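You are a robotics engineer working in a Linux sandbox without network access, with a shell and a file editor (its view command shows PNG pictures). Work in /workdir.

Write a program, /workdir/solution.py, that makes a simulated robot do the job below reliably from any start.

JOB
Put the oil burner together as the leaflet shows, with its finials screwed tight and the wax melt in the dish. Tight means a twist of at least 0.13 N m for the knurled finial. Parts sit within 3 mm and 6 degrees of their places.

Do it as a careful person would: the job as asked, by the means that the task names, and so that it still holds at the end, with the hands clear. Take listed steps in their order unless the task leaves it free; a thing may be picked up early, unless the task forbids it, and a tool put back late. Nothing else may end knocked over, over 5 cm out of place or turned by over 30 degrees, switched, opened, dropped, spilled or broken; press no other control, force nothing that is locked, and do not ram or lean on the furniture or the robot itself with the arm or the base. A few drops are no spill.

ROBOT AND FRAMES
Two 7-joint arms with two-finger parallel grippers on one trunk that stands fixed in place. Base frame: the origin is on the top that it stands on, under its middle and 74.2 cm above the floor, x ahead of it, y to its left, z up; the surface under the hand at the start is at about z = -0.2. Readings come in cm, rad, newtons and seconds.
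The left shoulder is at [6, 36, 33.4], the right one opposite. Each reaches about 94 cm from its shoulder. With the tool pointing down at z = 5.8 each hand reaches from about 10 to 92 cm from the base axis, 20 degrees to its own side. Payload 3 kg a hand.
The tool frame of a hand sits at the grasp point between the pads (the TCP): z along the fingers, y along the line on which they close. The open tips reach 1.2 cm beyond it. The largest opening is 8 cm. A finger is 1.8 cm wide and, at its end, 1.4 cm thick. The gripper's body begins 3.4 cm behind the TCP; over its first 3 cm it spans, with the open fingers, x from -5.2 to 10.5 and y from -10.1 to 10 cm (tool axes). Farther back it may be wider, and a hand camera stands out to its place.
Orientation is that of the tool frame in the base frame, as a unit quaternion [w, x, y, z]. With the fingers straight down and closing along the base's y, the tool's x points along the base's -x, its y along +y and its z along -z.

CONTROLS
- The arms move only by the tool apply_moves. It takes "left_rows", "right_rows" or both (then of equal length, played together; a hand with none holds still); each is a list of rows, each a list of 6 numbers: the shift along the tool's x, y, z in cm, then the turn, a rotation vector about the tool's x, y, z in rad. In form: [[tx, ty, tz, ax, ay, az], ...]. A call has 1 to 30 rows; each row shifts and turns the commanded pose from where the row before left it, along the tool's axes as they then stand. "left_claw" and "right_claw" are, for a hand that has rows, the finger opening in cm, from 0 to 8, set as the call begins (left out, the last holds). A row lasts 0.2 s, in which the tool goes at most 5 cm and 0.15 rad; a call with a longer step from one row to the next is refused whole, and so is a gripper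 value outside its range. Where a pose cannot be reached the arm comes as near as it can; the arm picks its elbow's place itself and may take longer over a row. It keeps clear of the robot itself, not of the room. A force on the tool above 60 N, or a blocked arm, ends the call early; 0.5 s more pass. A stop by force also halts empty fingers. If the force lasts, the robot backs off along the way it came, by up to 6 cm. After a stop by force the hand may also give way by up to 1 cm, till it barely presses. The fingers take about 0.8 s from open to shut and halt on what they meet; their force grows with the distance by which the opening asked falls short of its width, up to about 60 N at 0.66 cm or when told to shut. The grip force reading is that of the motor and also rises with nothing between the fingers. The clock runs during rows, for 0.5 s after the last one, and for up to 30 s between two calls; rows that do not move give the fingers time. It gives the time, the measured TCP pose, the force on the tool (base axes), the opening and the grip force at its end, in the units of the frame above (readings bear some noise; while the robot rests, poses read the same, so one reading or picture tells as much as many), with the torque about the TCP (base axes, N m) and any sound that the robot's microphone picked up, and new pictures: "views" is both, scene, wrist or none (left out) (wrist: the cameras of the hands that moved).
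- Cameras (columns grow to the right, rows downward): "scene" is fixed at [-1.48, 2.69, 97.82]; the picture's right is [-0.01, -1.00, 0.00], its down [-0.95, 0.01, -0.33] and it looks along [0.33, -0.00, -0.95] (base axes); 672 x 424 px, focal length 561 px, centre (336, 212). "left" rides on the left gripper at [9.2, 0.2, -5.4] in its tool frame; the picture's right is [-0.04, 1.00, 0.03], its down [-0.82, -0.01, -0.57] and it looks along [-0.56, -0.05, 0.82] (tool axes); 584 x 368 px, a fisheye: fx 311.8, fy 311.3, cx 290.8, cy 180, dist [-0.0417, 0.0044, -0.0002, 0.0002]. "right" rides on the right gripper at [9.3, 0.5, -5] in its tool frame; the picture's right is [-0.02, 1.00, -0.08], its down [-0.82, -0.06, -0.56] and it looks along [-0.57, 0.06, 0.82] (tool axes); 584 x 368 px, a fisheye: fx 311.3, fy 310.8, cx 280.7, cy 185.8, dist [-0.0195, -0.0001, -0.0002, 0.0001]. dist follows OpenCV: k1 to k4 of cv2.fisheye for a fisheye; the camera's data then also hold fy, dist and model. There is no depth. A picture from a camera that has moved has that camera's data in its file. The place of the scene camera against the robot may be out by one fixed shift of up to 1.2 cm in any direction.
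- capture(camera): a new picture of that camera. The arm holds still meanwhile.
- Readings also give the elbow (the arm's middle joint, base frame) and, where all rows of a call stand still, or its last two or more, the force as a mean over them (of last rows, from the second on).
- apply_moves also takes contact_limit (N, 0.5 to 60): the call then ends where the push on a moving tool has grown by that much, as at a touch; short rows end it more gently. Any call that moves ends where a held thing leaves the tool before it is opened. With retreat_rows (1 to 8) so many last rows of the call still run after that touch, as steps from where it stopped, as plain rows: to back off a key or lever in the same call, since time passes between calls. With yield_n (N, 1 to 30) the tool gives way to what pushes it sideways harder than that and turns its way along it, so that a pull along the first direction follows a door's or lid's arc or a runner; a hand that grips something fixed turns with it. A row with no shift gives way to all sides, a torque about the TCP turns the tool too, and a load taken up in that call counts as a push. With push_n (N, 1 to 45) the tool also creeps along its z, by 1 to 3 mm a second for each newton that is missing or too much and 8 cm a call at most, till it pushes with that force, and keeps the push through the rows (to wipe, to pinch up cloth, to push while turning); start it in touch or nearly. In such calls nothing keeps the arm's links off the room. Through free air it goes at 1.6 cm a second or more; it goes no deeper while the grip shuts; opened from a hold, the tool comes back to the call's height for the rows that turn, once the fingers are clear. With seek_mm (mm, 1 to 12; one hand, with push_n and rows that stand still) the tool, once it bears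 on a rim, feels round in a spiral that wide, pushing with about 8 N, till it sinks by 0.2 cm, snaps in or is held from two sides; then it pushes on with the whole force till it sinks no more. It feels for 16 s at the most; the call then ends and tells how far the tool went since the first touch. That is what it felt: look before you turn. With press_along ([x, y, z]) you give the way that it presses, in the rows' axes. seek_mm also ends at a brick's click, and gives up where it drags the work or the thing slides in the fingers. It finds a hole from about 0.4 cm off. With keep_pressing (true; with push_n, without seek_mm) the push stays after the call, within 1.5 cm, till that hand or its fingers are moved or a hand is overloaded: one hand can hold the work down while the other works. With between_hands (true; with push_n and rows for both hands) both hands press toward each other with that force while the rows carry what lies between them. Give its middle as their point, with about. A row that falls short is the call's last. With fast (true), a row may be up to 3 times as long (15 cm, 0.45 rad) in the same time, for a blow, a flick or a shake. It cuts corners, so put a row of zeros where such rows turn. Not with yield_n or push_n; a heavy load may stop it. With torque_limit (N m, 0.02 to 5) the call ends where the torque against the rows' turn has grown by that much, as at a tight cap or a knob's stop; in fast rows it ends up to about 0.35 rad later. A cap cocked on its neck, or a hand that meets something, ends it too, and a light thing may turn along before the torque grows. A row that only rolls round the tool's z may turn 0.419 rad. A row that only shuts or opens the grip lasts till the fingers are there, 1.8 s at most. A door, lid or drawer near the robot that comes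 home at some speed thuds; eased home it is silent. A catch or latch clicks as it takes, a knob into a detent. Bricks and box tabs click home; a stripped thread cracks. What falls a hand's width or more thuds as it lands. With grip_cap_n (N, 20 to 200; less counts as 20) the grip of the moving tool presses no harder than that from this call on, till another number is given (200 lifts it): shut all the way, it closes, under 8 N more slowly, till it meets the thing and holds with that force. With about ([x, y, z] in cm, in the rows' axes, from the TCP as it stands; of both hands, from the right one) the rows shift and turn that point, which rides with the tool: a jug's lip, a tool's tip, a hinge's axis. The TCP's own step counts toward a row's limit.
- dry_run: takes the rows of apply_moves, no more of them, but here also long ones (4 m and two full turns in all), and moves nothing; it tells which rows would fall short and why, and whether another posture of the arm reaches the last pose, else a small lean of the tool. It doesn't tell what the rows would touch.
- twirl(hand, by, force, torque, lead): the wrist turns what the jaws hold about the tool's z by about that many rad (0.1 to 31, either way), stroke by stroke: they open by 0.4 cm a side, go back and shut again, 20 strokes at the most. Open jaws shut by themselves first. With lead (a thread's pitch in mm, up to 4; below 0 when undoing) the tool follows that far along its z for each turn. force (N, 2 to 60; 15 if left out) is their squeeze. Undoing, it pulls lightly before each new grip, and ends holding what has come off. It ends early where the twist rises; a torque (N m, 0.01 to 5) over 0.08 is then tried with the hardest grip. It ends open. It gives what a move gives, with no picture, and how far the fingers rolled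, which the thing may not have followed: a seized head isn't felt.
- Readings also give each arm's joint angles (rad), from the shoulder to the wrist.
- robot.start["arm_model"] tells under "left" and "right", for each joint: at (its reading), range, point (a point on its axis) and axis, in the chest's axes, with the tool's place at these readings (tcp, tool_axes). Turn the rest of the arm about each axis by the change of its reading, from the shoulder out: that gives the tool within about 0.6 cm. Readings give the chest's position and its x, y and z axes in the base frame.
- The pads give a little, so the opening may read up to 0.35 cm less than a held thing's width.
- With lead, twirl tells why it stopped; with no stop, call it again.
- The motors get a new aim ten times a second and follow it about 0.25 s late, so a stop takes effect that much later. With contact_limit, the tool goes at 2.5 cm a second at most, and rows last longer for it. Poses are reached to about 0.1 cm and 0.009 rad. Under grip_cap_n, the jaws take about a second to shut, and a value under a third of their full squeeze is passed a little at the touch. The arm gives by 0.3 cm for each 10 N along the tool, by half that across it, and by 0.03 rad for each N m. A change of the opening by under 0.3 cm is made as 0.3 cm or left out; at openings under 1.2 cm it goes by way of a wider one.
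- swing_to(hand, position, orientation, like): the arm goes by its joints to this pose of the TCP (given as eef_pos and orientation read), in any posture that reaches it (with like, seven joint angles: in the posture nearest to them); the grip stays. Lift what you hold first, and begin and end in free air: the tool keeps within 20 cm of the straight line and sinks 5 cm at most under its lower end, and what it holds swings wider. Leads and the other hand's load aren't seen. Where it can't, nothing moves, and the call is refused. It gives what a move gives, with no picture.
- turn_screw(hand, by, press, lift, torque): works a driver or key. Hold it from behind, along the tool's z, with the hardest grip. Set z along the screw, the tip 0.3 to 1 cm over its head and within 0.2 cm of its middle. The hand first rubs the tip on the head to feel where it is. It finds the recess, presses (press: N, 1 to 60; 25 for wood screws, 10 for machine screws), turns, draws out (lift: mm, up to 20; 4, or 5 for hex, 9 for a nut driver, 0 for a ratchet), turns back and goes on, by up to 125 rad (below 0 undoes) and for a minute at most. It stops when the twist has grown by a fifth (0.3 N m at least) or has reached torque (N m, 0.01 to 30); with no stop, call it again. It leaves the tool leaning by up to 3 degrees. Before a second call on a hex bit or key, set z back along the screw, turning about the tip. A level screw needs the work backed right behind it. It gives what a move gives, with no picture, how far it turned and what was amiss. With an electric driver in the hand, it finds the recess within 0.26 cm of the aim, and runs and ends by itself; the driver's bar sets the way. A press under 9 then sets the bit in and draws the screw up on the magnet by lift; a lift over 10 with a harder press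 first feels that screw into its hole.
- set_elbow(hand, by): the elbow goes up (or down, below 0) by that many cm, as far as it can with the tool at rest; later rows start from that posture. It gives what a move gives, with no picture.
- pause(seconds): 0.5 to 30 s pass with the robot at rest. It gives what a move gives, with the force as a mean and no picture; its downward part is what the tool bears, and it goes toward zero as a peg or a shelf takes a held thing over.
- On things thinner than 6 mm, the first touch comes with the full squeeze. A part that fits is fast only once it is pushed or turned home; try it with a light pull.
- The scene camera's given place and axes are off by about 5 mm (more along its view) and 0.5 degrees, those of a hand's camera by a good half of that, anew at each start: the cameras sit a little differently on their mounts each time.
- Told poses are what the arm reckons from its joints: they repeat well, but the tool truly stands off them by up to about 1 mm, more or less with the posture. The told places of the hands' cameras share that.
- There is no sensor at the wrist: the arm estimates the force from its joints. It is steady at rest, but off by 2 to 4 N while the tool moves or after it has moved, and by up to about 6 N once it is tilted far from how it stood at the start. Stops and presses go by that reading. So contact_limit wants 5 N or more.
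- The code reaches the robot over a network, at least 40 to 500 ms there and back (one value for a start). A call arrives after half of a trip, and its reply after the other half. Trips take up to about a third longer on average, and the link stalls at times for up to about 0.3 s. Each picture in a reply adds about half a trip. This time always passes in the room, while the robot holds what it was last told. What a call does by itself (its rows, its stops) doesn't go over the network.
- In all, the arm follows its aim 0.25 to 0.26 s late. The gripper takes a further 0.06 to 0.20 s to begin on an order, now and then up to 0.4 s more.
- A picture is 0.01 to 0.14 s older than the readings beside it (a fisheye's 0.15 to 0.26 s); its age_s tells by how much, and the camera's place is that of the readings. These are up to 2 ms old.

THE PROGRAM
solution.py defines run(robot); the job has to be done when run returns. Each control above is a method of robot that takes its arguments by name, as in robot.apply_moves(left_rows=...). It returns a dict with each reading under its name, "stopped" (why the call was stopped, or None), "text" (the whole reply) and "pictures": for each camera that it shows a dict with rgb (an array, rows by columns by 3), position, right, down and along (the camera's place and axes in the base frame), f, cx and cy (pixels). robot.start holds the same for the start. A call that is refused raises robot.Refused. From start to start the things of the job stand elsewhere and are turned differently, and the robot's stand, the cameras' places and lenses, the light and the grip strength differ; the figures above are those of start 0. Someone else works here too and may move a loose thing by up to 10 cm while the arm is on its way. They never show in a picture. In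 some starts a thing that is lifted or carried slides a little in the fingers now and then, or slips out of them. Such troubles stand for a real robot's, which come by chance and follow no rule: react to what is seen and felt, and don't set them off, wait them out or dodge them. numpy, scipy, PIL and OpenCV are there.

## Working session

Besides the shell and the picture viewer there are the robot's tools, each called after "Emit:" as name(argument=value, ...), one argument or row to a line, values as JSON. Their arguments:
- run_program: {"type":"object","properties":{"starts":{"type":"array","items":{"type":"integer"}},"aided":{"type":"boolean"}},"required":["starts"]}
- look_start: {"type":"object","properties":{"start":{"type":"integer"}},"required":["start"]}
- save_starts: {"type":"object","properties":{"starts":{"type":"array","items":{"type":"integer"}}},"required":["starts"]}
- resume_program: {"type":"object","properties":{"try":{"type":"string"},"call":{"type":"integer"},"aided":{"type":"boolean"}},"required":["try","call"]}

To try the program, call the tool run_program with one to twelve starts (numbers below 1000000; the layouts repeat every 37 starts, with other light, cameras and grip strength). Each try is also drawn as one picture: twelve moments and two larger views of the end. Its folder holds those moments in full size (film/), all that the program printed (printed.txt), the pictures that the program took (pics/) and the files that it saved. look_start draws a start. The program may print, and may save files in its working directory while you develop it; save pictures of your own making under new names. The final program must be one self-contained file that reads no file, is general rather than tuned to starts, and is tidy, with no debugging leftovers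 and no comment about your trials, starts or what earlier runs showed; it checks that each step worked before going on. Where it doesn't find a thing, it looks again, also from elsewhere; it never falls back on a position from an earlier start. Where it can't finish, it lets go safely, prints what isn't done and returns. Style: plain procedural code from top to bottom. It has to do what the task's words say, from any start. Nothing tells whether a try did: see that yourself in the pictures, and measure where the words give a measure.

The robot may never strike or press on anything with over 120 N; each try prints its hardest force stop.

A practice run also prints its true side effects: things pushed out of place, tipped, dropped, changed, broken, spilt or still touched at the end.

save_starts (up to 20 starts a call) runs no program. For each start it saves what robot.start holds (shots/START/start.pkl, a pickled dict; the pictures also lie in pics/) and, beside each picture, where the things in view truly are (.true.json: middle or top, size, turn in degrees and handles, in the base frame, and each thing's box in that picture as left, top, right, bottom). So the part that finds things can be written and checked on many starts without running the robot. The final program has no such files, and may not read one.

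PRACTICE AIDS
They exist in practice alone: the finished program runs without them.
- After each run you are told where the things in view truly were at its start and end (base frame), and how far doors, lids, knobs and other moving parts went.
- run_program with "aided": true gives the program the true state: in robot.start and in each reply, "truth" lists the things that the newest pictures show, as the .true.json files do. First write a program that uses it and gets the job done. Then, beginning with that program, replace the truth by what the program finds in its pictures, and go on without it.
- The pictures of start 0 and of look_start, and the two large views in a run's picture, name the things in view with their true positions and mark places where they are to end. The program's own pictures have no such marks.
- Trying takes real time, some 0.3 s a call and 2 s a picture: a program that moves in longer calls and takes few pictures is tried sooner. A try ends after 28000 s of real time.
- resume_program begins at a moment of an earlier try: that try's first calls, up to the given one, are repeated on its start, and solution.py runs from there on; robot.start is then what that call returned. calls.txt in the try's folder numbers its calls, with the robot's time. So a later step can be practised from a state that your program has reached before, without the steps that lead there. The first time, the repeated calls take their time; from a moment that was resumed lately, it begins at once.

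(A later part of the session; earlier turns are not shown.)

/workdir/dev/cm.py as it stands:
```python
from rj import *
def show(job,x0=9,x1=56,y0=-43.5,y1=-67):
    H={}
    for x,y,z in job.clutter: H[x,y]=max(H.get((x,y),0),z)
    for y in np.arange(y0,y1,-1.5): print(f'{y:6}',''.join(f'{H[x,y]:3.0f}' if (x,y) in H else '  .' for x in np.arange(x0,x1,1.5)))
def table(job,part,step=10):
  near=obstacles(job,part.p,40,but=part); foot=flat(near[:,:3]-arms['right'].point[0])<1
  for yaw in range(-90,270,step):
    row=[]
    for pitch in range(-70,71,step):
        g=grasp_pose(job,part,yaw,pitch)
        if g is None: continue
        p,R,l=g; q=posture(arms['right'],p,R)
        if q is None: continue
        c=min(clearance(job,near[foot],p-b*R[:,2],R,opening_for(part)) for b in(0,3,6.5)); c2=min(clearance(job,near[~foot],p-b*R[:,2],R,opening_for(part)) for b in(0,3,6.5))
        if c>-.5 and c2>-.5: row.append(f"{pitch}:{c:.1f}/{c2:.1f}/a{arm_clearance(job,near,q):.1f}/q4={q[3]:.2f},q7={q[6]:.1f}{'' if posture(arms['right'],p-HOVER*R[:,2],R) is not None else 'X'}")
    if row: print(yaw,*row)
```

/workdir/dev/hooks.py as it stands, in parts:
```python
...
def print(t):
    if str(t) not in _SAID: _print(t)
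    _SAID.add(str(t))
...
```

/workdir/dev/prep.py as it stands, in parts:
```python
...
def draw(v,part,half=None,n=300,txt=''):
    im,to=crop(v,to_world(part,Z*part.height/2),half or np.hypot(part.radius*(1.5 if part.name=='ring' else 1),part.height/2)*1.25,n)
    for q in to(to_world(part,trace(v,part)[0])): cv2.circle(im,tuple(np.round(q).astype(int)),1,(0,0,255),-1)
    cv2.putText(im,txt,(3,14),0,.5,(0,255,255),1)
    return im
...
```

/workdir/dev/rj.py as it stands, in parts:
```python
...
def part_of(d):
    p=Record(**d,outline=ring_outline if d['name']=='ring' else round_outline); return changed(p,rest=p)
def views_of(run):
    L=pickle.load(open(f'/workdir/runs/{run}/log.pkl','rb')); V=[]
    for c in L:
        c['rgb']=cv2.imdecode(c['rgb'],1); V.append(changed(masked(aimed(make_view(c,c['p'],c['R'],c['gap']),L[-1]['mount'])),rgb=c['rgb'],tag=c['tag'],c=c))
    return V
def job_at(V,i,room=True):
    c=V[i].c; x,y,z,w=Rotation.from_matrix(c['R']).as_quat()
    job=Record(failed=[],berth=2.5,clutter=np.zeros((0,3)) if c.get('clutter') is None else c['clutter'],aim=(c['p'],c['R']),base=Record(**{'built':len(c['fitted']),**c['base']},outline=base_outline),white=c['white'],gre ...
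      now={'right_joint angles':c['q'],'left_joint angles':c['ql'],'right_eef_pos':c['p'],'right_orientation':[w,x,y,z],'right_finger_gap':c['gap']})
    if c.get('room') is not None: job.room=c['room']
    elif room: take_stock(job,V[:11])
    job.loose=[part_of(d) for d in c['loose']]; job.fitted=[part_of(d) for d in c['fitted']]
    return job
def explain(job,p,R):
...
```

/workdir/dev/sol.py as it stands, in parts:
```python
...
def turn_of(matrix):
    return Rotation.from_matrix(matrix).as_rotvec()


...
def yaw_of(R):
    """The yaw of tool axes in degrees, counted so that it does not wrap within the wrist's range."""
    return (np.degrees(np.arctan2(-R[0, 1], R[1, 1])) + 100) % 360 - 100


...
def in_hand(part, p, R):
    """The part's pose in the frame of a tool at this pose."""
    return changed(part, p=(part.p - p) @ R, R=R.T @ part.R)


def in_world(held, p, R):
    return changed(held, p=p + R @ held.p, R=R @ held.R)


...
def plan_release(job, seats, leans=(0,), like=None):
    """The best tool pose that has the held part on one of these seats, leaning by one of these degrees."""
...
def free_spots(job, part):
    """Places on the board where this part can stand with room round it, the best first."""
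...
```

```bash
cd /workdir/dev; cat > x.py <<'E'
from cm import *
V=views_of('028_start73'); job=job_at(V,22); part=[p for p in job.loose if p.name=='shield'][0]; job.loose=[p for p in job.loose if p is not part]
R=V[22].R; job.held=in_hand(part,np.array([16.82,-43.78,4.37]),R); job.now['right_eef_pos']=[19.23,-46.72,9.13]; job.now['right_joint angles']=[-.47,.06,-.29,2.85,.11,1.11,.02]; job.now['right_finger_gap']=4.8
show(job,30,56,-45,-60)
r=plan_release(job,free_spots(job,job.held),[0,10,-10]); print(yaw_of(r.poses[1][1]))
for job.berth in(2.5,.9): explain(job,*r.poses[1])
V=views_of('028_start41'); ims=[]
for i in(56,58):
    h=part_of(V[i+1].c['held']); w=in_world(h,V[i].p,V[i].R); ims.append(draw(V[i],w,n=560)); print([t for t in V[i].c['truth'] if 'ring' in t['name']],np.degrees(turn_of(w.R)),w.p,np.degrees(turn_of(V[i].c['base']['R'])))
cv2.imwrite('/tmp/a.png',np.hstack(ims))
E
python3 x.py | cut -c1-300
```

```text
 -45.0   .  .  .  .  .  .  .  .  .  .  .  .  .  .  .  .  .  .
 -46.5   .  .  .  .  .  .  .  .  .  .  .  . 10 10 10 10 10  .
 -48.0   .  .  .  .  .  .  .  . 18 18 16 13 10 10 10 10 10  .
 -49.5   .  .  .  .  .  . 21 21 18 18 16 13 10 10 10 10 10 10
 -51.0   .  .  .  .  . 16 27 27 27 18 15 13 10 10 10 10 10 10
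 -52.5   .  .  .  .  . 16 27 27 27 27 16 15 10 10 10 10 10 10
 -54.0   .  .  .  .  .  . 27 27 27 27 27 27 13 10 10 10 10 10
 -55.5   .  .  .  .  .  .  . 27 27 27 27 27 27 10 10 10 10 10
 -57.0   .  .  .  .  .  .  . 27 27 27 27 27 27 10 10 10 10 10
 -58.5   .  .  .  .  .  .  . 27 27 27 27 27 27 10 10 10 10  .
-1.4827112005354337
from [ 19.23 -46.72   9.13] [-0.47  0.06 -0.29  2.85  0.11  1.11  0.02] to [ 28.93 -18.1    9.19] [0.32 0.25 0.12 2.54 0.36 1.2  0.2 ] 1.6975295380344253 1.599361412993194
0 -3.12 1 9 [ 25.03 -42.34   9.09] -7.67
16 -4.48 6 19 [ 27.54 -44.26  16.03] -6.06
21 -4.48 6 20 [ 28.75 -46.2   21.11] -1.02
27 -2.21 7 20 [ 33.38 -44.87  27.03] -0.97
35 0.63 2 21 [ 23.93 -52.27  24.65] -1.16
42 0.01 1 22 [ 23.21 -51.42  22.28] -1.82
from [ 19.23 -46.72   9.13] [-0.47  0.06 -0.29  2.85  0.11  1.11  0.02] to [ 28.93 -18.1    9.19] [0.32 0.25 0.12 2.54 0.36 1.2  0.2 ] 1.6975295380344253 1.599361412993194
0 -1.52 1 9 [ 25.03 -42.34   9.09] -6.07
16 -2.88 6 19 [ 27.54 -44.26  16.03] -4.46
21 -2.88 6 20 [ 28.75 -46.2   21.11] 0.58
27 -0.61 7 20 [ 33.38 -44.87  27.03] 0.63
35 1.6 20 21 [ 28.93 -18.1    9.19] 0.44
42 1.6 21 22 [ 28.93 -18.1    9.19] -0.22
[{'name': 'brass dish ring', 'centre': [27.4, 6.5, 12.4], 'size': [9.9, 9.2, 0.4], 'yaw': 157.0, 'tilt': 0, 'foot_top_z': [12.2, 12.6]}] [   0.58    0.15 -118.16] [27.75  7.41 12.21] [0.   0.   2.11]
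[{'name': 'brass dish ring', 'centre': [27.7, 6.6, 12.2], 'size': [9.9, 9.2, 0.4], 'yaw': 162.0, 'tilt': 0, 'foot_top_z': [12.0, 12.4]}] [   0.37    0.24 -117.64] [28.    7.46 12.01] [0.   0.   2.61]
```

```bash
cd /workdir && wc -l src/* && cat src/a_head.py src/b_geom.py src/f_room.py src/g_arm.py src/h_move.py
```

```text
   73 src/a_head.py
   62 src/b_geom.py
   68 src/c_view.py
  208 src/d_fit.py
  166 src/e_find.py
  160 src/f_room.py
   67 src/g_arm.py
  177 src/h_move.py
  158 src/i_plan.py
  488 src/j_task.py
 1627 total
"""Put the oil burner together with the right arm and its hand camera.

Lengths are in cm and, unless a name says otherwise, in the base frame.
A part's own frame sits in the middle of its foot, with z along its axis.
"""
from contextlib import suppress
from types import SimpleNamespace as Record

import cv2
import numpy as np
from scipy import ndimage
from scipy.optimize import least_squares
from scipy.spatial.transform import Rotation

X, Y, Z = np.eye(3)

# Nominal sizes; the common scale of the kit is measured on its base.
BOARD_HALF, BOARD_THICK, BOARD_AHEAD = np.array([12.5, 29.8]), 0.85, 3.37
PLATE_HALF, PLATE_THICK = 6.0, 1.5
GALLERY_RADIUS, GALLERY_HEIGHT, GALLERY_WIRE = 2.77, 0.35, 0.2
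ROD_CIRCLE, ROD_RADIUS, ROD_HEIGHT = 4.53, 0.27, 8.56
LUG_RADIUS, HOLE_RADIUS, FERRULE = 1.06, 0.385, 0.58
RAIL_HEIGHT, RAILS_ASIDE, RAILS_APART = 1.0, 19.2, 6.0
LEAFLET_HALF, LEAFLET_HEIGHT, LEAFLET_LEAN, LEAFLET_PLAN = 21.0, 26.5, np.radians(27), -12.7

# The hand in the tool frame: palm, back block, camera, camera stalk, the palm's root and the flange.
PAD_TIP, WRIST_BEHIND = 1.2, 21.0
HAND_BODY = [[(-1.85, -10.1, -10), (1.85, 10.1, -3.4)], [(-5.3, -1.8, -10), (-1.8, 1.8, -4.6)],
             [(7, -2.4, -11), (10.8, 2.6, -6)], [(0, -1.6, -12), (9, 1.6, -9.2)],
             [(-2.9, -8, -11.8), (2.9, 8, -8.5)], [(-5, -5, -17), (5, 5, -10)]]
BOX_POINTS = np.array([(x, y, z) for x in (-1, 1) for y in (-1, 0, 1) for z in (-1, 1)])
GRIP_FORCE = 25
HOVER = 6.5
BERTHS = (2.5, 1.7, 0.9)  # how far to keep from other things; the smaller ones only where a part is hemmed in

# A part's body is a cylinder of this radius from low to high; top and bore are the radii of its upper rim.
# The pads take it at the height hold. Its colour lies about hue, from the saturation vivid on.
FIELDS = "radius top bore low high height hold hue vivid count".split()
KINDS = {name: Record(**dict(zip(FIELDS, values))) for name, values in {
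    "cup":       (2.10, 2.09, 1.89, 0.95, 1.70, 1.70, 1.40, -70, 0.50, 1),
    "tea light": (1.78, 1.77, 0.00, 0.00, 1.60, 1.60, 1.50, 14, 0.22, 1),
    "shield":    (2.53, 2.53, 2.27, 0.00, 5.30, 5.30, 4.10, None, 0.20, 1),
    "column":    (0.74, 0.77, 0.32, 0.00, 7.20, 7.20, 5.70, (-10, -42, -70), 0.30, 3),
    "ring":      (3.62, 3.62, 2.38, 0.00, 0.40, 0.40, 0.05, -72, 0.45, 1),
    "finial":    (0.98, 0.88, 0.00, 0.00, 1.20, 2.13, 0.90, -70, 0.55, 3),
    "dish":      (2.78, 2.77, 2.47, 0.85, 2.03, 2.03, 1.60, 172, 0.25, 1),
    "melt":      (1.51, 1.39, 0.00, 0.00, 1.77, 1.77, 1.55, 61, 0.35, 1),
}.items()}

# Pitches of the hand, in degrees, with which each part can be set on its seat. Between the rods the hand
# has to lean a little toward the camera's side.
PITCHES = {"cup": [-10], "tea light": [-10], "shield": [-10], "column": range(-30, 31, 5), "ring": [0],
           "finial": range(-20, 21, 5), "dish": [-10, 0], "melt": [-10, 0, 10]}

# The leaflet's steps: the part, its rod (None in the middle), and the heights over the plate at which its
# foot first meets something and at which it is home.
STEPS = ([("cup", None, 0.55, 0.0), ("tea light", None, 1.7, 1.1), ("shield", None, 2.7, 0.0)]
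         + [("column", rod, ROD_HEIGHT, 0.0) for rod in range(3)] + [("ring", None, ROD_HEIGHT, 7.2)]
         + [("finial", rod, ROD_HEIGHT, 7.6) for rod in range(3)]
         + [("dish", None, 7.6, 6.95), ("melt", None, 9.0, 8.1)])
HOME_WITHIN = 0.25
THREAD, LEAD = 0.5, 0.1  # how far a finial runs down its rod, in all and in one turn
TWISTS = (0.27, 0.27, 0.27, 0.22, 0.22, 0.18)  # N m, all over what the job asks for; the later ones for pads that slip

SURE = 0.42  # the rating from which a sighting counts
TABLE_AREA = (3, -56), (60, 50)
LEFT_PARK = [0.44, -0.3, -1.15, 2.1, -0.28, 1.2, 0.0]  # joint angles
SURVEYS = [[(47, -10, 0), (47, -38, 0), (27, -38, 0), (27, -10, 0), (27, 20, 0), (47, 20, 0)],
           [(38, 22, 20), (22, 4, 40), (26, -20, 40), (36, -42, -30), (46, -26, -20), (42, 4, -20)]]


class Setback(Exception):
    """A step went wrong and has to be taken up afresh."""


# ---------------------------------------------------------------- geometry

def unit(v):
    return v / np.maximum(np.linalg.norm(v, axis=-1, keepdims=True), 1e-9)


def flat(v):
    """Horizontal length."""
    return np.hypot(v[..., 0], v[..., 1])


def turn(vector):
    return Rotation.from_rotvec(vector).as_matrix()


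def turn_of(matrix):
    return Rotation.from_matrix(matrix).as_rotvec()


def spin(axis, angle):
    return turn(np.multiply.outer(angle, axis))


def heading(angle):
    return np.stack([np.cos(angle), np.sin(angle), np.zeros_like(angle)], -1)


def around(count):
    return heading(np.arange(count) * 2 * np.pi / count)


def grid(*axes):
    return np.stack(np.meshgrid(*axes, indexing="ij"), -1).astype(float)


def down(yaw, pitch=0.0):
    """Tool axes with the fingers down; a positive pitch (degrees) raises the camera."""
    return spin(Z, np.radians(yaw)) @ np.diag([-1.0, 1.0, -1.0]) @ spin(Y, np.radians(pitch))


def yaw_of(R):
    """The yaw of tool axes in degrees, counted so that it does not wrap within the wrist's range."""
    return (np.degrees(np.arctan2(-R[0, 1], R[1, 1])) + 100) % 360 - 100


def tilt(axes):
    """Degrees by which the z axis leans."""
    return np.degrees(np.arccos(np.clip(axes[2, 2], -1, 1)))


def changed(record, **fields):
    return Record(**{**vars(record), **fields})


def to_world(thing, points):
    return thing.p + thing.scale * np.asarray(points) @ thing.R.T


def to_local(thing, points):
    return (points - thing.p) @ thing.R / thing.scale


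# ---------------------------------------------------------------- what is in the way

def find_leaflet(job, views):
    """The leaflet's face as a pose: the leaning plane behind the board on which the views agree."""
    greys = [np.log(view.tone.mean(2) + 1) for view in views]
    prints = [np.clip((cv2.GaussianBlur(grey, (0, 0), 2.5) - cv2.GaussianBlur(grey, (0, 0), 8)) / 0.05, -1, 1)
              * view.clear for view, grey in zip(views, greys)]
    face = grid(0, np.arange(-32, 32.1, 0.8), np.arange(1, 18, 0.8))[0]
    width = int(2 * LEAFLET_HALF / 0.8)
    planes = []
    for swivel, behind in grid(np.radians(np.arange(-9, 9.1, 1.5)), np.arange(0.1, 12, 0.3)).reshape(-1, 2):
        R = job.base.R @ spin(Z, swivel) @ spin(Y, LEAFLET_LEAN)
        foot = on_floor(job, to_world(job.base, (BOARD_AHEAD + BOARD_HALF[0] + behind) * X))
        seen = np.array([sample(image, pixels(view, foot + face @ R.T)) for view, image in zip(views, prints)])
        agreement = (seen.sum(0) ** 2 - 1.3 * (seen ** 2).sum(0)).sum(1)
        score = ndimage.gaussian_filter1d(np.convolve(agreement, np.ones(width), "same"), 3)
        planes.append(Record(p=foot + face[score.argmax(), 0, 1] * R[:, 1], R=R, scale=1.0, score=score.max()))
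    leaflet = max(planes, key=lambda plane: plane.score)
    # The edges of the dark plan in its lowest row tell how far to the side it stands.
    shifts = np.outer(np.arange(-4, 4, 0.2), Y)
    bands = grid(0, LEAFLET_PLAN + np.array([-4, -3, 3, 4]), np.arange(2, 7, 0.5))
    light = mean_over_views(views, greys, to_world(leaflet, shifts[:, None, None] + bands))[0].mean(2)
    return changed(leaflet, p=to_world(leaflet, shifts[np.argmax(light @ [1, -1, -1, 1])]))


def open_ground(job, view):
    """The pixels that show bare table or board: smooth, of their colours, and joined to the board's surround."""
    tint = cv2.GaussianBlur(view.tint, (0, 0), 1.5) - job.white
    greenness = np.clip(tint @ job.green / (job.green @ job.green), 0, 1)
    grey = cv2.GaussianBlur(view.tone.mean(2), (0, 0), 1)
    smooth = np.hypot(*np.gradient(grey)) < 0.13
    plain = ndimage.binary_erosion(smooth & (flat(tint - greenness[..., None] * job.green) < 0.17), iterations=2)
    labels, _ = ndimage.label(plain)
    seeds = on_floor(job, to_world(job.base, grid(np.arange(-16, 18), np.arange(-36, 37), 0).reshape(-1, 3)))
    spots = np.round(pixels(view, seeds))
    columns, rows = spots[sample(view.clear, spots) > 0.5].astype(int).T
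    ground = (np.bincount(labels[rows, columns], minlength=labels.max() + 1) > 8)[labels] & plain
    return ndimage.binary_dilation(ground, iterations=4).astype(np.float32)


def past_the_edge(ground, is_open):
    """How far these ground points lie beyond the table's right edge, the line along which open ground ends."""
    outward = heading(np.radians(np.arange(-99, -80)))
    reach = ground[is_open] @ outward.T
    best = np.exp((reach - reach.max(0)) / 3).sum(0).argmax()
    return ground @ outward[best] - reach[:, best].max()


def find_clutter(job, views):
    """The cells over the table in which no view sees through to bare ground, and which of them are filled."""
    ground = on_floor(job, grid(np.arange(9, 70, 1.5), np.arange(-66, 62, 1.5), 0))
    cells = ground + np.arange(0, 30, 1.5)[:, None] * Z
    share, seen = mean_over_views(views, [open_ground(job, view) for view in views], cells)
    filled = np.logical_and.accumulate((share < 0.15) & (seen > 0.5), axis=2)
    beyond = past_the_edge(ground, share[..., :1] > 0.5)
    filled = ndimage.binary_opening(filled & ((beyond <= 0) | (beyond > 8)), np.ones((2, 2, 2)))
    off_board = np.abs(to_local(job.base, ground)[..., :2] - [BOARD_AHEAD, 0]) > BOARD_HALF + 3
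    filled &= off_board.any(-1) & ((ground[..., 0] > 18) | (np.abs(ground[..., 1]) > 47))
    local = to_local(job.leaflet, ground)
    return cells, filled & ((np.abs(local[..., 1]) > LEAFLET_HALF + 3) | (local[..., 0] < -8))


def balls(centres, radius):
    centres = np.reshape(centres, (-1, 3))
    return np.c_[centres, np.full(len(centres), radius)]


def clutter_surface(cells, filled, parts):
    """The outermost cells of whatever stands on the table besides the parts and what they hide."""
    by_parts = np.min([flat(cells - middle_of(part)) - part.radius for part in parts], axis=0, initial=np.inf)
    labels, count = ndimage.label(filled & (by_parts > 2))
    stands_alone = np.bincount(labels[(by_parts > 7) | (cells[..., 2] > 7)], minlength=count + 1) > 0
    filled = stands_alone[labels] & (labels > 0)
    filled = (filled | (filled[..., :1] & (cells[..., 2] < 11))) & (cells[..., 2] < 27.5)
    return cells[filled & ~ndimage.binary_erosion(filled, border_value=1)]


def leaflet_balls(leaflet):
    length = LEAFLET_HEIGHT / np.cos(LEAFLET_LEAN)
    face = grid(1.75, np.linspace(-1, 1, 28) * (LEAFLET_HALF - 1.6), np.linspace(0, length - 1, 20))
    edges = to_world(leaflet, grid(0.2, [-LEAFLET_HALF, LEAFLET_HALF], np.linspace(0, length, 50)))
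    under_edges = np.linspace(edges * [1, 1, 0], edges, 12)[..., ::4, :]
    return np.vstack([balls(to_world(leaflet, face), 2), balls(edges, 0.45), balls(under_edges, 0.4)])


def robot_balls(job):
    """The camera post, the parked left arm and the feet of both arms, as wide as the controller takes them."""
    _, _, joints, axes = forward(job.arms["left"], job.now["left_joint angles"])
    found = [balls([(0, 0, 0), (0, 0, 3.5)], 5.5), balls(grid(np.arange(-11.5, 7, 1.5), [-1.7, 0, 1.7], 10), 1.4),
             balls(grid(0, 0, np.arange(12, 70, 2)), 2.5),
             balls(joints[0, 1] + np.outer([-7, 0, 7], axes[0, 1]), 6),
             balls([np.linspace(joints[0, a], joints[0, a + 2], 8) for a in (1, 3)], 7)]
    for hand, girth in (("left", 10.8), ("right", 9.9)):
        foot = job.arms[hand].point[0] * [1, 1, 0]
        found += [balls(foot + grid(0, 0, [0, 3, 6]), girth), balls(foot + 12 * Z, 10),
                  balls(foot + grid(0, 0, np.arange(15, 30, 3)), 8.2)]
    return np.vstack(found)


def board_balls(base):
    """The base's rods, and what is fixed to the board: the cleats, the ring's rails and the columns' pegs."""
    rods = ROD_CIRCLE * around(3)[:, None] + np.linspace(0, ROD_HEIGHT - 0.1, 18)[:, None] * Z
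    across, along = [-6.55, 6.55], np.outer([-1, 1], np.linspace(4.1, 6.55, 5)).ravel()
    rails = np.linspace(4.7, 9.8, 12), RAILS_ASIDE + np.array([-0.5, 0.5]) * RAILS_APART
    rows = [(across, along), (along, across), rails, (-3.8, [13.0, 18.6, 24.2])]
    holders = np.vstack([grid(x, y, RAIL_HEIGHT - 0.5 - PLATE_THICK).reshape(-1, 3) for x, y in rows])
    return np.vstack([balls(to_world(base, rods), ROD_RADIUS), balls(to_world(base, holders), 0.4)])


def part_balls(part):
    spokes = around(int(6 + 6 * part.radius))
    heights = np.linspace(part.low, part.high, int(2.5 + part.high - part.low))
    points = [part.radius * spokes + height * Z for height in heights] + [[part.height * Z]]
    if part.name == "ring":
        points += [ROD_CIRCLE * lug + LUG_RADIUS * around(8) + part.high * Z for lug in around(3)]
    return balls(to_world(part, np.vstack(points)), 0.0)


def obstacles(job, near, reach, but=None):
    """All that is known to be in the way near this point, as rows of centre and radius."""
    parts = [part_balls(part) for part in job.loose + job.fitted if part is not but]
    found = np.vstack([job.room, balls(job.clutter, job.berth), board_balls(job.base)] + parts)
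    return found[flat(found[:, :3] - near) - found[:, 3] < reach]


def hand_boxes(gap):
    """Lowest and highest corners, in the tool frame, of boxes round the hand; the two pads come first."""
    boxes = []
    for x, inner, outer, back, front in ((0.9, 0, 1.45, -0.55, PAD_TIP), (1, 0.9, 2.1, -1.5, -0.3),
                                         (1.05, 1.05, 2.65, -3.4, -1.5)):
        boxes += [[(-x, gap / 2 + inner, back), (x, gap / 2 + outer, front)],
                  [(-x, -gap / 2 - outer, back), (x, -gap / 2 - inner, front)]]
    return np.array(boxes + HAND_BODY)


def clearance(job, near, p, R, gap, held=None):
    """The least distance of the hand, and of what it holds, from these balls and from the floor."""
    boxes = hand_boxes(gap)
    if held is not None:
        load = part_balls(changed(held, low=0.0))[:, :3]
        boxes = np.concatenate([boxes, [[load.min(0), load.max(0)]]])
    middles, halves = boxes.mean(1), (boxes[:, 1] - boxes[:, 0]) / 2
    near = near[np.linalg.norm(near[:, :3] - p + 7 * R[:, 2], axis=1) - near[:, 3] < 17]
    beyond = np.abs(((near[:, :3] - p) @ R)[:, None] - middles) - halves
    distance = np.linalg.norm(np.maximum(beyond, 0), axis=2) + np.minimum(beyond.max(2), 0) - near[:, 3:]
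    corners = p + (middles[:, None] + halves[:, None] * BOX_POINTS) @ R.T
    above = (corners[..., 2] - floor_height(job, corners, 0.3)).min(1)
    fingers = above[:6].min() if above[:6].min() < 0 else np.inf
    return min(distance.min(initial=np.inf), above[6:].min(), fingers)


def arm_clearance(job, near, joints):
    """The least distance of the right wrist and forearm from these balls."""
    p, R, points, _ = forward(job.arms["right"], joints)
    centres = np.vstack([p - WRIST_BEHIND * R[..., 2], *np.linspace(points[:, 5], points[:, 3], 6)[:3]])
    near = near[(near[:, 2] > 8) & (flat(near[:, :3] - points[0, 0]) > 1)]
    distance = np.linalg.norm(centres[:, None] - near[:, :3], axis=2) - near[:, 3]
    return min(distance.min(initial=np.inf), centres[:, 2].min() - 1) - 6.5


# ---------------------------------------------------------------- the arm's joints

def load_arm(start, hand):
    model, chest = start["arm_model"][hand], np.array(start["chest position"])
    return Record(at=np.array(model["at"]), range=np.array(model["range"]), axis=unit(np.array(model["axis"])),
                  point=np.array(model["point"]) + chest, tcp=np.array(model["tcp"]) + chest,
                  R=turn(turn_of(np.transpose(model["tool_axes"]))))


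def forward(arm, joints):
    """For rows of joint angles: the tool's places and axes, and the joints' places and axes."""
    joints = np.atleast_2d(joints)
    R, shift = np.tile(np.eye(3), (len(joints), 1, 1)), np.zeros(3)
    points, axes = [], []
    for point, axis, angles in zip(arm.point, arm.axis, (joints - arm.at).T):
        points.append(R @ point + shift)
        axes.append(R @ axis)
        R = R @ spin(axis, angles)
        shift = points[-1] - R @ point
    return R @ arm.tcp + shift, R @ arm.R, np.stack(points, 1), np.stack(axes, 1)


def angle_about(axis, u, v):
    return np.arctan2(np.cross(u, v) @ axis, (u * v).sum(-1) - (u @ axis) * (v @ axis))


def two_turns(first, second, u, v, branch):
    """The angles about two crossing axes that take u to v, and where such angles exist."""
    cosine, normal = first @ second, np.cross(first, second)
    a = (v @ first - cosine * (u @ second)) / (1 - cosine ** 2)
    b = (u @ second - cosine * (v @ first)) / (1 - cosine ** 2)
    rest = ((u * u).sum(-1) - a * a - b * b - 2 * a * b * cosine) / (normal @ normal)
    between = np.outer(a, first) + np.outer(b, second) + np.outer(branch * np.sqrt(np.abs(rest)), normal)
    return angle_about(first, between, v), angle_about(second, u, between), rest >= 0


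def strain(joints):
    """How awkward a posture is: the elbow swung aside or folded tight, the wrist twisted or bent back."""
    _, q2, q3, q4, q5, q6, _ = np.transpose(joints)
    return (12 * (np.sin(q2) * np.sin(q3)) ** 2 + 0.2 * q3 ** 2 + 8 * np.maximum(q4 - 2.95, 0)
            + 0.3 * q5 ** 2 + 3 * np.maximum(0.2 - q6, 0))


def posture(arm, p, R):
    """Joint angles for this tool pose with the elbow up, the wrist in front and room in every joint, or None."""
    axis, (shoulder, elbow, wrist) = arm.axis, arm.point[[0, 3, 5]]
    d7, branch1, branch5 = grid(np.linspace(*arm.range[6], 120) - arm.at[6], [1, -1], [1, -1]).reshape(-1, 3).T
    R7 = R @ arm.R.T
    R6 = R7 @ spin(axis[6], -d7)
    reach = p + R7 @ (arm.point[6] - arm.tcp) + R6 @ (wrist - arm.point[6]) - shoulder
    upper, lower = np.linalg.norm(shoulder - elbow), np.linalg.norm(wrist - elbow)
    cosine = (upper ** 2 + lower ** 2 - (reach ** 2).sum(1)) / (2 * upper * lower)
    d4 = angle_about(axis[3], wrist - elbow, shoulder - elbow) % (2 * np.pi) - np.arccos(np.clip(cosine, -1, 1))
    R4 = spin(axis[3], d4)
    d5, d6, wrist_ok = two_turns(axis[4], axis[5], -np.einsum("nji,nj->ni", R6, reach),
                                 (shoulder - elbow) @ R4 + elbow - wrist, branch5)
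    R3 = R6 @ (R4 @ spin(axis[4], d5) @ spin(axis[5], d6)).transpose(0, 2, 1)
    d1, d2, shoulder_ok = two_turns(axis[0], axis[1], axis[2][None], R3 @ axis[2], branch1)
    d3 = angle_about(axis[2], axis[3], (spin(axis[0], d1) @ spin(axis[1], d2)).transpose(0, 2, 1) @ R3 @ axis[3])
    middle = arm.range.mean(1)
    joints = (np.stack([d1, d2, d3, d4, d5, d6, d7], 1) + arm.at - middle + np.pi) % (2 * np.pi) - np.pi + middle
    room = np.minimum(joints - arm.range[:, 0], arm.range[:, 1] - joints) - [0.2, 0.1, 1.1, 0.025, 1.4, 0.1, 0.25]
    joints = joints[(np.abs(cosine) < 1) & wrist_ok & shoulder_ok & (room > 0).all(1)
                    & (reach[:, 0] > 3) & (strain(joints) < 4)]
    return joints[strain(joints).argmin()] if len(joints) else None


# ---------------------------------------------------------------- moving

def pose(job, hand="right"):
    w, x, y, z = job.now[hand + "_orientation"]
    return np.array(job.now[hand + "_eef_pos"], float), Rotation.from_quat([x, y, z, w]).as_matrix()


def noted(job, reply):
    job.now = {**job.now, **reply}
    job.aim = pose(job)
    return reply


def play(job, rows, **options):
    """Run the rows; gives why they were stopped, or None."""
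    for first in range(0, len(rows), 30):
        batch = np.array(rows[first:first + 30], float)
        p, R = job.aim
        for row in batch:
            p, R = p + R @ row[:3], R @ turn(row[3:])
        stopped = noted(job, job.robot.apply_moves(right_rows=batch.tolist(), **options))["stopped"]
        if not stopped and miss(job, p, R) < 0.25:
            # Rows count from the commanded pose, round which the measured one scatters from move to move.
            (now_p, now_R), share = pose(job), 0.3 * batch.any()
            job.aim = p + share * (now_p - p), R @ turn(share * turn_of(R.T @ now_R))
        if job.held is not None and ("left the tool" in str(stopped) or not holds(job, job.held)):
            name, job.held = job.held.name, None
            raise Setback(f"the {name} slipped out of the fingers")
        if stopped:
            return stopped
    return None


def falls_short(job, rows):
    return "fall short" in job.robot.dry_run(right_rows=np.array(rows[:30]).tolist())["text"]


def swing(job, hand, p, R, joints):
    x, y, z, w = Rotation.from_matrix(R).as_quat().tolist()
    noted(job, job.robot.swing_to(hand=hand, position=p.tolist(), orientation=[w, x, y, z], like=joints))


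def holds(job, part):
    return -0.6 < job.now["right_finger_gap"] - 2 * part.radius * part.scale < 0.6


def set_gap(job, gap, force=GRIP_FORCE):
    play(job, [np.zeros(6)], right_claw=float(min(gap, 8)), grip_cap_n=force)


def rows_through(poses, stride=4.5):
    """Rows along straight lines from each of these poses to the next."""
    rows = []
    for (p, R), (end_p, end_R) in zip(poses, poses[1:]):
        vector = turn_of(R.T @ end_R)
        count = int(max(np.linalg.norm(end_p - p) / stride, np.linalg.norm(vector) / 0.14)) + 1
        rows += [np.r_[(end_p - p) @ R @ turn(vector * i / count), vector] / count for i in range(count)]
    return rows


def slide(job, p, R, stride=2.0, **options):
    """Move the tool along a straight line; gives why it was stopped, or None."""
    return play(job, rows_through([job.aim, (p, R)], stride), **options)


def miss(job, p, R):
    """How far the tool is from this pose, a turn counted as it shows 5 cm from the grasp point."""
    now_p, now_R = pose(job)
    return max(np.linalg.norm(now_p - p), 5 * np.linalg.norm(turn_of(now_R.T @ R)))


def settle(job, p, R, stride=2.0, within=0.25, **options):
    """Go to a pose close by, as exactly as the joints allow."""
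    for _ in range(3):
        stopped = slide(job, p, R, stride, **options)
        if miss(job, p, R) < 0.1:
            return
        stride = min(stride, 0.15)
    if miss(job, p, R) > within:
        raise Setback("the hand met something on its way" if stopped else "the arm did not reach its pose")


def sweep(arm, joints, end_joints):
    """Joint angles and tool poses, a row apart, on the straight way through joint space."""
    path = np.linspace(joints, end_joints, 200)
    places, axes = forward(arm, path)[:2]
    turns = np.linalg.norm(turn_of(axes[:-1].transpose(0, 2, 1) @ axes[1:]), axis=1)
    effort = np.cumsum(np.maximum(np.linalg.norm(np.diff(places, axis=0), axis=1) / 4, turns / 0.12))
    marks = np.linspace(0, effort[-1], int(effort[-1]) + 2)[1:-1]
    return [(path[i], places[i], axes[i]) for i in np.searchsorted(effort, marks) + 1]


def path_through(job, stops):
    """The way through these poses, or None if one of them is out of reach. Steep legs of it are straight."""
    arm, joints, path = job.arms["right"], job.now["right_joint angles"], []
    here_p, here_R = pose(job)
    unrolled = posture(arm, here_p, here_R @ spin(Z, -joints[6]))
    if unrolled is not None:
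        joints = np.r_[unrolled[:6], unrolled[6] + joints[6]]
    for p, R in stops:
        end_joints = posture(arm, p, R)
        if end_joints is None:
            return None
        if flat(p - here_p) < abs(p[2] - here_p[2]) and np.linalg.norm(R - here_R) < 0.2:
            path += list(zip(np.linspace(joints, end_joints, 6), np.linspace(here_p, p, 6), [R] * 6))[1:-1]
        else:
            path += sweep(arm, joints, end_joints)
        path.append((end_joints, p, R))
        joints, here_p, here_R = path[-1]
    return path


def rows_along(job, path):
    return rows_through([job.aim] + [(p, R) for _, p, R in path])


def follow(job, path):
    if play(job, rows_along(job, path)):
        raise Setback("the arm was stopped on its way")


def raised(job, p, R, height):
    """The pose drawn back up to this height, and out from the shoulder to where the arm reaches it at ease."""
    arm = job.arms["right"]
    back = unit(Z - R[:, 2])
    p = p + back * max(height - p[2], 0) / back[2]
    for place in p + np.outer(range(0, 25, 3), unit((p - arm.point[0]) * [1, 1, 0])):
        joints = posture(arm, place, R)
        if joints is not None and joints[3] < 2.97:
            return place, R
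    return p, R


def clear_path(job, p, R):
    """The lowest way to this pose that keeps clear of everything known."""
    here, gap = pose(job), job.now["right_finger_gap"]
    near = obstacles(job, (here[0] + p) / 2, flat(here[0] - p) / 2 + 35)
    ends = min(clearance(job, near, *here, gap, job.held), clearance(job, near, p, R, gap, job.held),
               arm_clearance(job, near, job.now["right_joint angles"]))
    best, most = None, min(0.5, ends - 0.5)
    for height in (0, 16, 21, 27, 35, 42):
        stops = [raised(job, *end, height) for end in (here, (p, R)) if end[0][2] < height - 1]
        path = path_through(job, stops + [(p, R)])
        if path is None:
            continue
        room = min([clearance(job, near, *step[1:], gap, job.held) for step in path]
                   + [arm_clearance(job, near, [step[0] for step in path])])
        if room > most and falls_short(job, rows_along(job, path)):
            room = min(room - 2, 0.6)
        if room > most + (0 if best is None else 0.3):
            best, most = path, room
        if best is not None and most > min(2.5, ends - 0.3):
            break
    if best is None:
        raise Setback("there is no clear way for the arm")
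    return best


def travel(job, p, R):
    path = clear_path(job, p, R)
    follow(job, path)
    elbows = forward(job.arms["right"], [path[-1][0], job.now["right_joint angles"]])[2][:, 3, 2]
    if elbows[0] > elbows[1] + 1.5:
        noted(job, job.robot.set_elbow(hand="right", by=float(elbows[0] - elbows[1])))
    if miss(job, p, R) > 0.8:
        swing(job, "right", p, R, path[-1][0].tolist())
    if miss(job, p, R) > 0.8:
        raise Setback("the arm did not reach its pose")


def look(job):
    """A picture from the hand camera, taken at rest."""
    play(job, [np.zeros(6)], views="wrist")
    view = make_view(job.now["pictures"]["right"], *pose(job), job.now["right_finger_gap"])
    return masked(aimed(view, job.mount))
```

```bash
cd /workdir && cat src/i_plan.py
```

```text
# ---------------------------------------------------------------- choosing poses

def failures(job, p, R):
    """How much this pose is like those that have led to a setback in the present step."""
    return sum(max(2 - 1.6 * np.linalg.norm(R - axes), 0)
               for place, axes in job.failed if np.linalg.norm(p - place) < 2.5)


def cheapest(job, choices, near, gap, wanted=1.5, least=0.15):
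    """Of choices with a cost and poses, the best that the arm reaches with room round the hand, or None."""
    arm, best = job.arms["right"], None
    for choice in sorted(choices, key=lambda choice: choice.cost):
        if best is not None and choice.cost >= best.cost:
            break
        room = wanted
        for p, R in choice.poses:
            room = min(room, clearance(job, near, p, R, gap)) if room >= least else room
        if room < least or (best is not None and choice.cost + 3 * (wanted - room) ** 2 >= best.cost):
            continue
        postures = [posture(arm, *choice.poses[end]) for end in {0, len(choice.poses) - 1}]
        if any(joints is None for joints in postures) or np.ptp(postures, axis=0)[6] > 2:
            continue
        room = min(room, arm_clearance(job, near, postures))
        cost = (choice.cost + 3 * (wanted - room) ** 2 + strain(postures).max() + 4 * failures(job, *choice.poses[0])
                + 0.1 * np.abs(postures[0] - job.now["right_joint angles"]).max())
        if room >= least and (best is None or cost < best.cost):
            best = changed(choice, cost=cost, room=room)
            job.chosen = best.poses[0]
    return best


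def plan_look(job, target, sight, distance=17.0):
    """A free pose from which the camera sees the target about along this line of sight."""
    ray = unit(np.array([-0.53, 0, 0.85]))
    choices = []
    for yaw, pitch, back in grid(range(0, 360, 15), range(-20, 60, 10), (0, 4, 9, 16)).reshape(-1, 3):
        R = down(yaw, pitch)
        p = target - R @ (job.eye + (distance + back) * ray)
        choices.append(Record(poses=[(p, R)], cost=4 * np.linalg.norm(R @ ray - sight) + abs(pitch) / 60 + back / 8))
    best = cheapest(job, choices, obstacles(job, target, 45), job.now["right_finger_gap"], 2.5, 1.8)
    if best is None:
        raise Setback("there is no room to look")
    return best.poses[0]


def line_of_sight(yaw, slant):
    return heading(np.radians(yaw)) * np.sin(np.radians(slant)) - Z * np.cos(np.radians(slant))


def opening_for(part):
    return min(2 * part.radius * part.scale + (1.2 if part.radius < 1 else 1.6), 8)


def tip_lift(job, part, p, R):
    """How far a tool at this part has to rise for its fingertips and its back block to clear the floor."""
    spans = np.outer([-1, 1], [part.radius, opening_for(part) / 2 + 1.45]).ravel()
    lowest = p + np.vstack([grid([-0.9, 0.9], spans, PAD_TIP).reshape(-1, 3), [-5.3, 0, -4.55]]) @ R.T
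    return max((floor_height(job, lowest, 0.3) + 0.15 - lowest[:, 2]).max(), 0)


def grasp_pose(job, part, yaw, pitch):
    """The tool pose that has the pads on the part, and how far it is raised to clear what is below; or None."""
    R = part.R @ down(yaw, pitch)
    touch = part.hold * Z
    if part.name == "ring":
        touch = touch + 0.2 * heading(np.radians(yaw)) * np.cos(3 * np.radians(yaw))
    toward_corner = np.clip(-0.57 * R[2, 0], -0.4, 0.4) * (tilt(part.R) < 45)
    p = to_world(part, touch) - R @ [toward_corner, 0, 0.7]
    lift = tip_lift(job, part, p, R)
    if part.name == "ring" and clearance(job, board_balls(job.base), p, R, 2 * part.radius * part.scale) < -0.05:
        lift = max(lift, 0.55)
    return (p + lift * Z, R, lift) if lift < (0.7 if part.name == "ring" else 0.45) else None


def in_hand(part, p, R):
    """The part's pose in the frame of a tool at this pose."""
    return changed(part, p=(part.p - p) @ R, R=R.T @ part.R)


def in_world(held, p, R):
    return changed(held, p=p + R @ held.p, R=R @ held.R)


def grasp_choices(job, part, step):
    """The grasps of the part, this many degrees apart; from a direct one it can go straight to its seat."""
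    yaws, pitches = range(0, 360, step), range(-180, 180, step)
    if part.name == "ring":
        yaws, pitches = range(0, 360, 60), [0]
    choices = []
    for yaw, pitch in grid(yaws, pitches).reshape(-1, 2):
        grasp = grasp_pose(job, part, yaw, pitch) if abs(abs(pitch) - tilt(part.R)) < 61 else None
        if grasp is None or tilt(-grasp[1]) > 61:
            continue
        p, R, lift = grasp
        direct = pitch in PITCHES[part.name] and tilt(part.R) < 5
        # The share of the hand's pitch range that it takes to stand the part upright.
        needed = max(pitch / 45, -pitch / 30)
        cost = 3 * (not direct) + 25 * lift ** 2 + (tilt(-R) / 35) ** 2
        cost += min(max(needed ** 2, needed ** 3), 8 + needed)
        poses = [(p - back * R[:, 2], R) for back in (0, 2, 4, HOVER)]
        choices.append(Record(poses=poses, cost=cost, direct=direct, part=part))
    return choices


def plan_grasp(job, part, like=None, step=10):
    """The best grasp of the part, with tool axes like these if given, or None."""
    choices = grasp_choices(job, part, step)
    if part.name == "finial" and tilt(part.R) > 15:
        # A finial is about as long as it is wide, so it can be moved into the open as if it stood upright.
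        upright = changed(part, p=middle_of(part) - part.height / 2 * Z, R=np.eye(3))
        choices += [changed(choice, cost=choice.cost + 16, direct=False)
                    for choice in grasp_choices(job, upright, step)]
    for choice in [] if like is None else choices:
        choice.cost += 3 * np.linalg.norm(turn_of(like.T @ choice.poses[0][1]))
    best = cheapest(job, choices, obstacles(job, part.p, 40, but=part), opening_for(part))
    return plan_grasp(job, part, like, 5) if best is None and step > 5 else best


def plan_release(job, seats, leans=(0,), like=None):
    """The best tool pose that has the held part on one of these seats, leaning by one of these degrees."""
    held = job.held
    if held.name == "ring":
        # The ring pivots between the pads and levels itself as it lands.
        held = turned_about_middle(held, np.cross(Z, held.R[:, 2]))
    else:
        side = unit(Y - held.R[1, 2] * held.R[:, 2])
        held = changed(held, R=np.c_[np.cross(side, held.R[:, 2]), side, held.R[:, 2]])
    choices = []
    for yaw, lean in np.radians(grid(range(0, 360, 120 if held.name == "ring" else 10), leans).reshape(-1, 2)):
        R = job.base.R @ spin(Z, yaw) @ spin(Y, lean) @ held.R.T
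        foot = held.scale * (held.radius * abs(np.sin(lean)) + held.high * max(-np.cos(lean), 0))
        cost = 50 * lean ** 2 + (0 if like is None else 5 * np.linalg.norm(turn_of(like.T @ R)))
        for seat in seats if tilt(-R) < 65 else []:
            p = seat.p + foot * Z - R @ held.p
            lift = tip_lift(job, held, p, R)
            poses = [(p + (lift + up) * Z, R) for up in (0, 4)]
            choices.append(Record(poses=poses, cost=seat.cost + cost + 10 * lift, seat=seat))
    near = obstacles(job, seats[0].p, 60)
    near = near[(near[:, 2] > seats[0].p[2] + held.hold - 0.6) | (flat(near[:, :3] - job.base.p) > 7)]
    best = cheapest(job, choices, near, 2 * held.radius * held.scale + 0.6, least=0.05)
    if best is None:
        raise Setback(f"there is no room to put the {held.name} down")
    return best


def free_spots(job, part):
    """Places on the board where this part can stand with room round it, the best first."""
    half = BOARD_HALF - part.radius - 2
    local = grid(BOARD_AHEAD + np.linspace(-half[0], half[0], 7), np.linspace(-half[1], half[1], 19), -PLATE_THICK)
    points = to_world(job.base, local[np.abs(local[..., :2]).max(-1) > PLATE_HALF + 3 + part.radius])
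    near = obstacles(job, job.base.p, 45)
    near = near[near[:, 2] - near[:, 3] < 10]
    room = (flat(points[:, None] - near[:, :3]) - near[:, 3]).min(1) - part.radius
    reach = flat(points - job.arms["right"].point[0])
    cost = 100 * (room < 2) + np.maximum(5 - room, 0) + 2 * np.maximum(36 - reach, 0) + np.abs(reach - 44) / 10
    return [Record(p=points[i], R=job.base.R, cost=cost[i]) for i in np.argsort(cost)[:6]]
```

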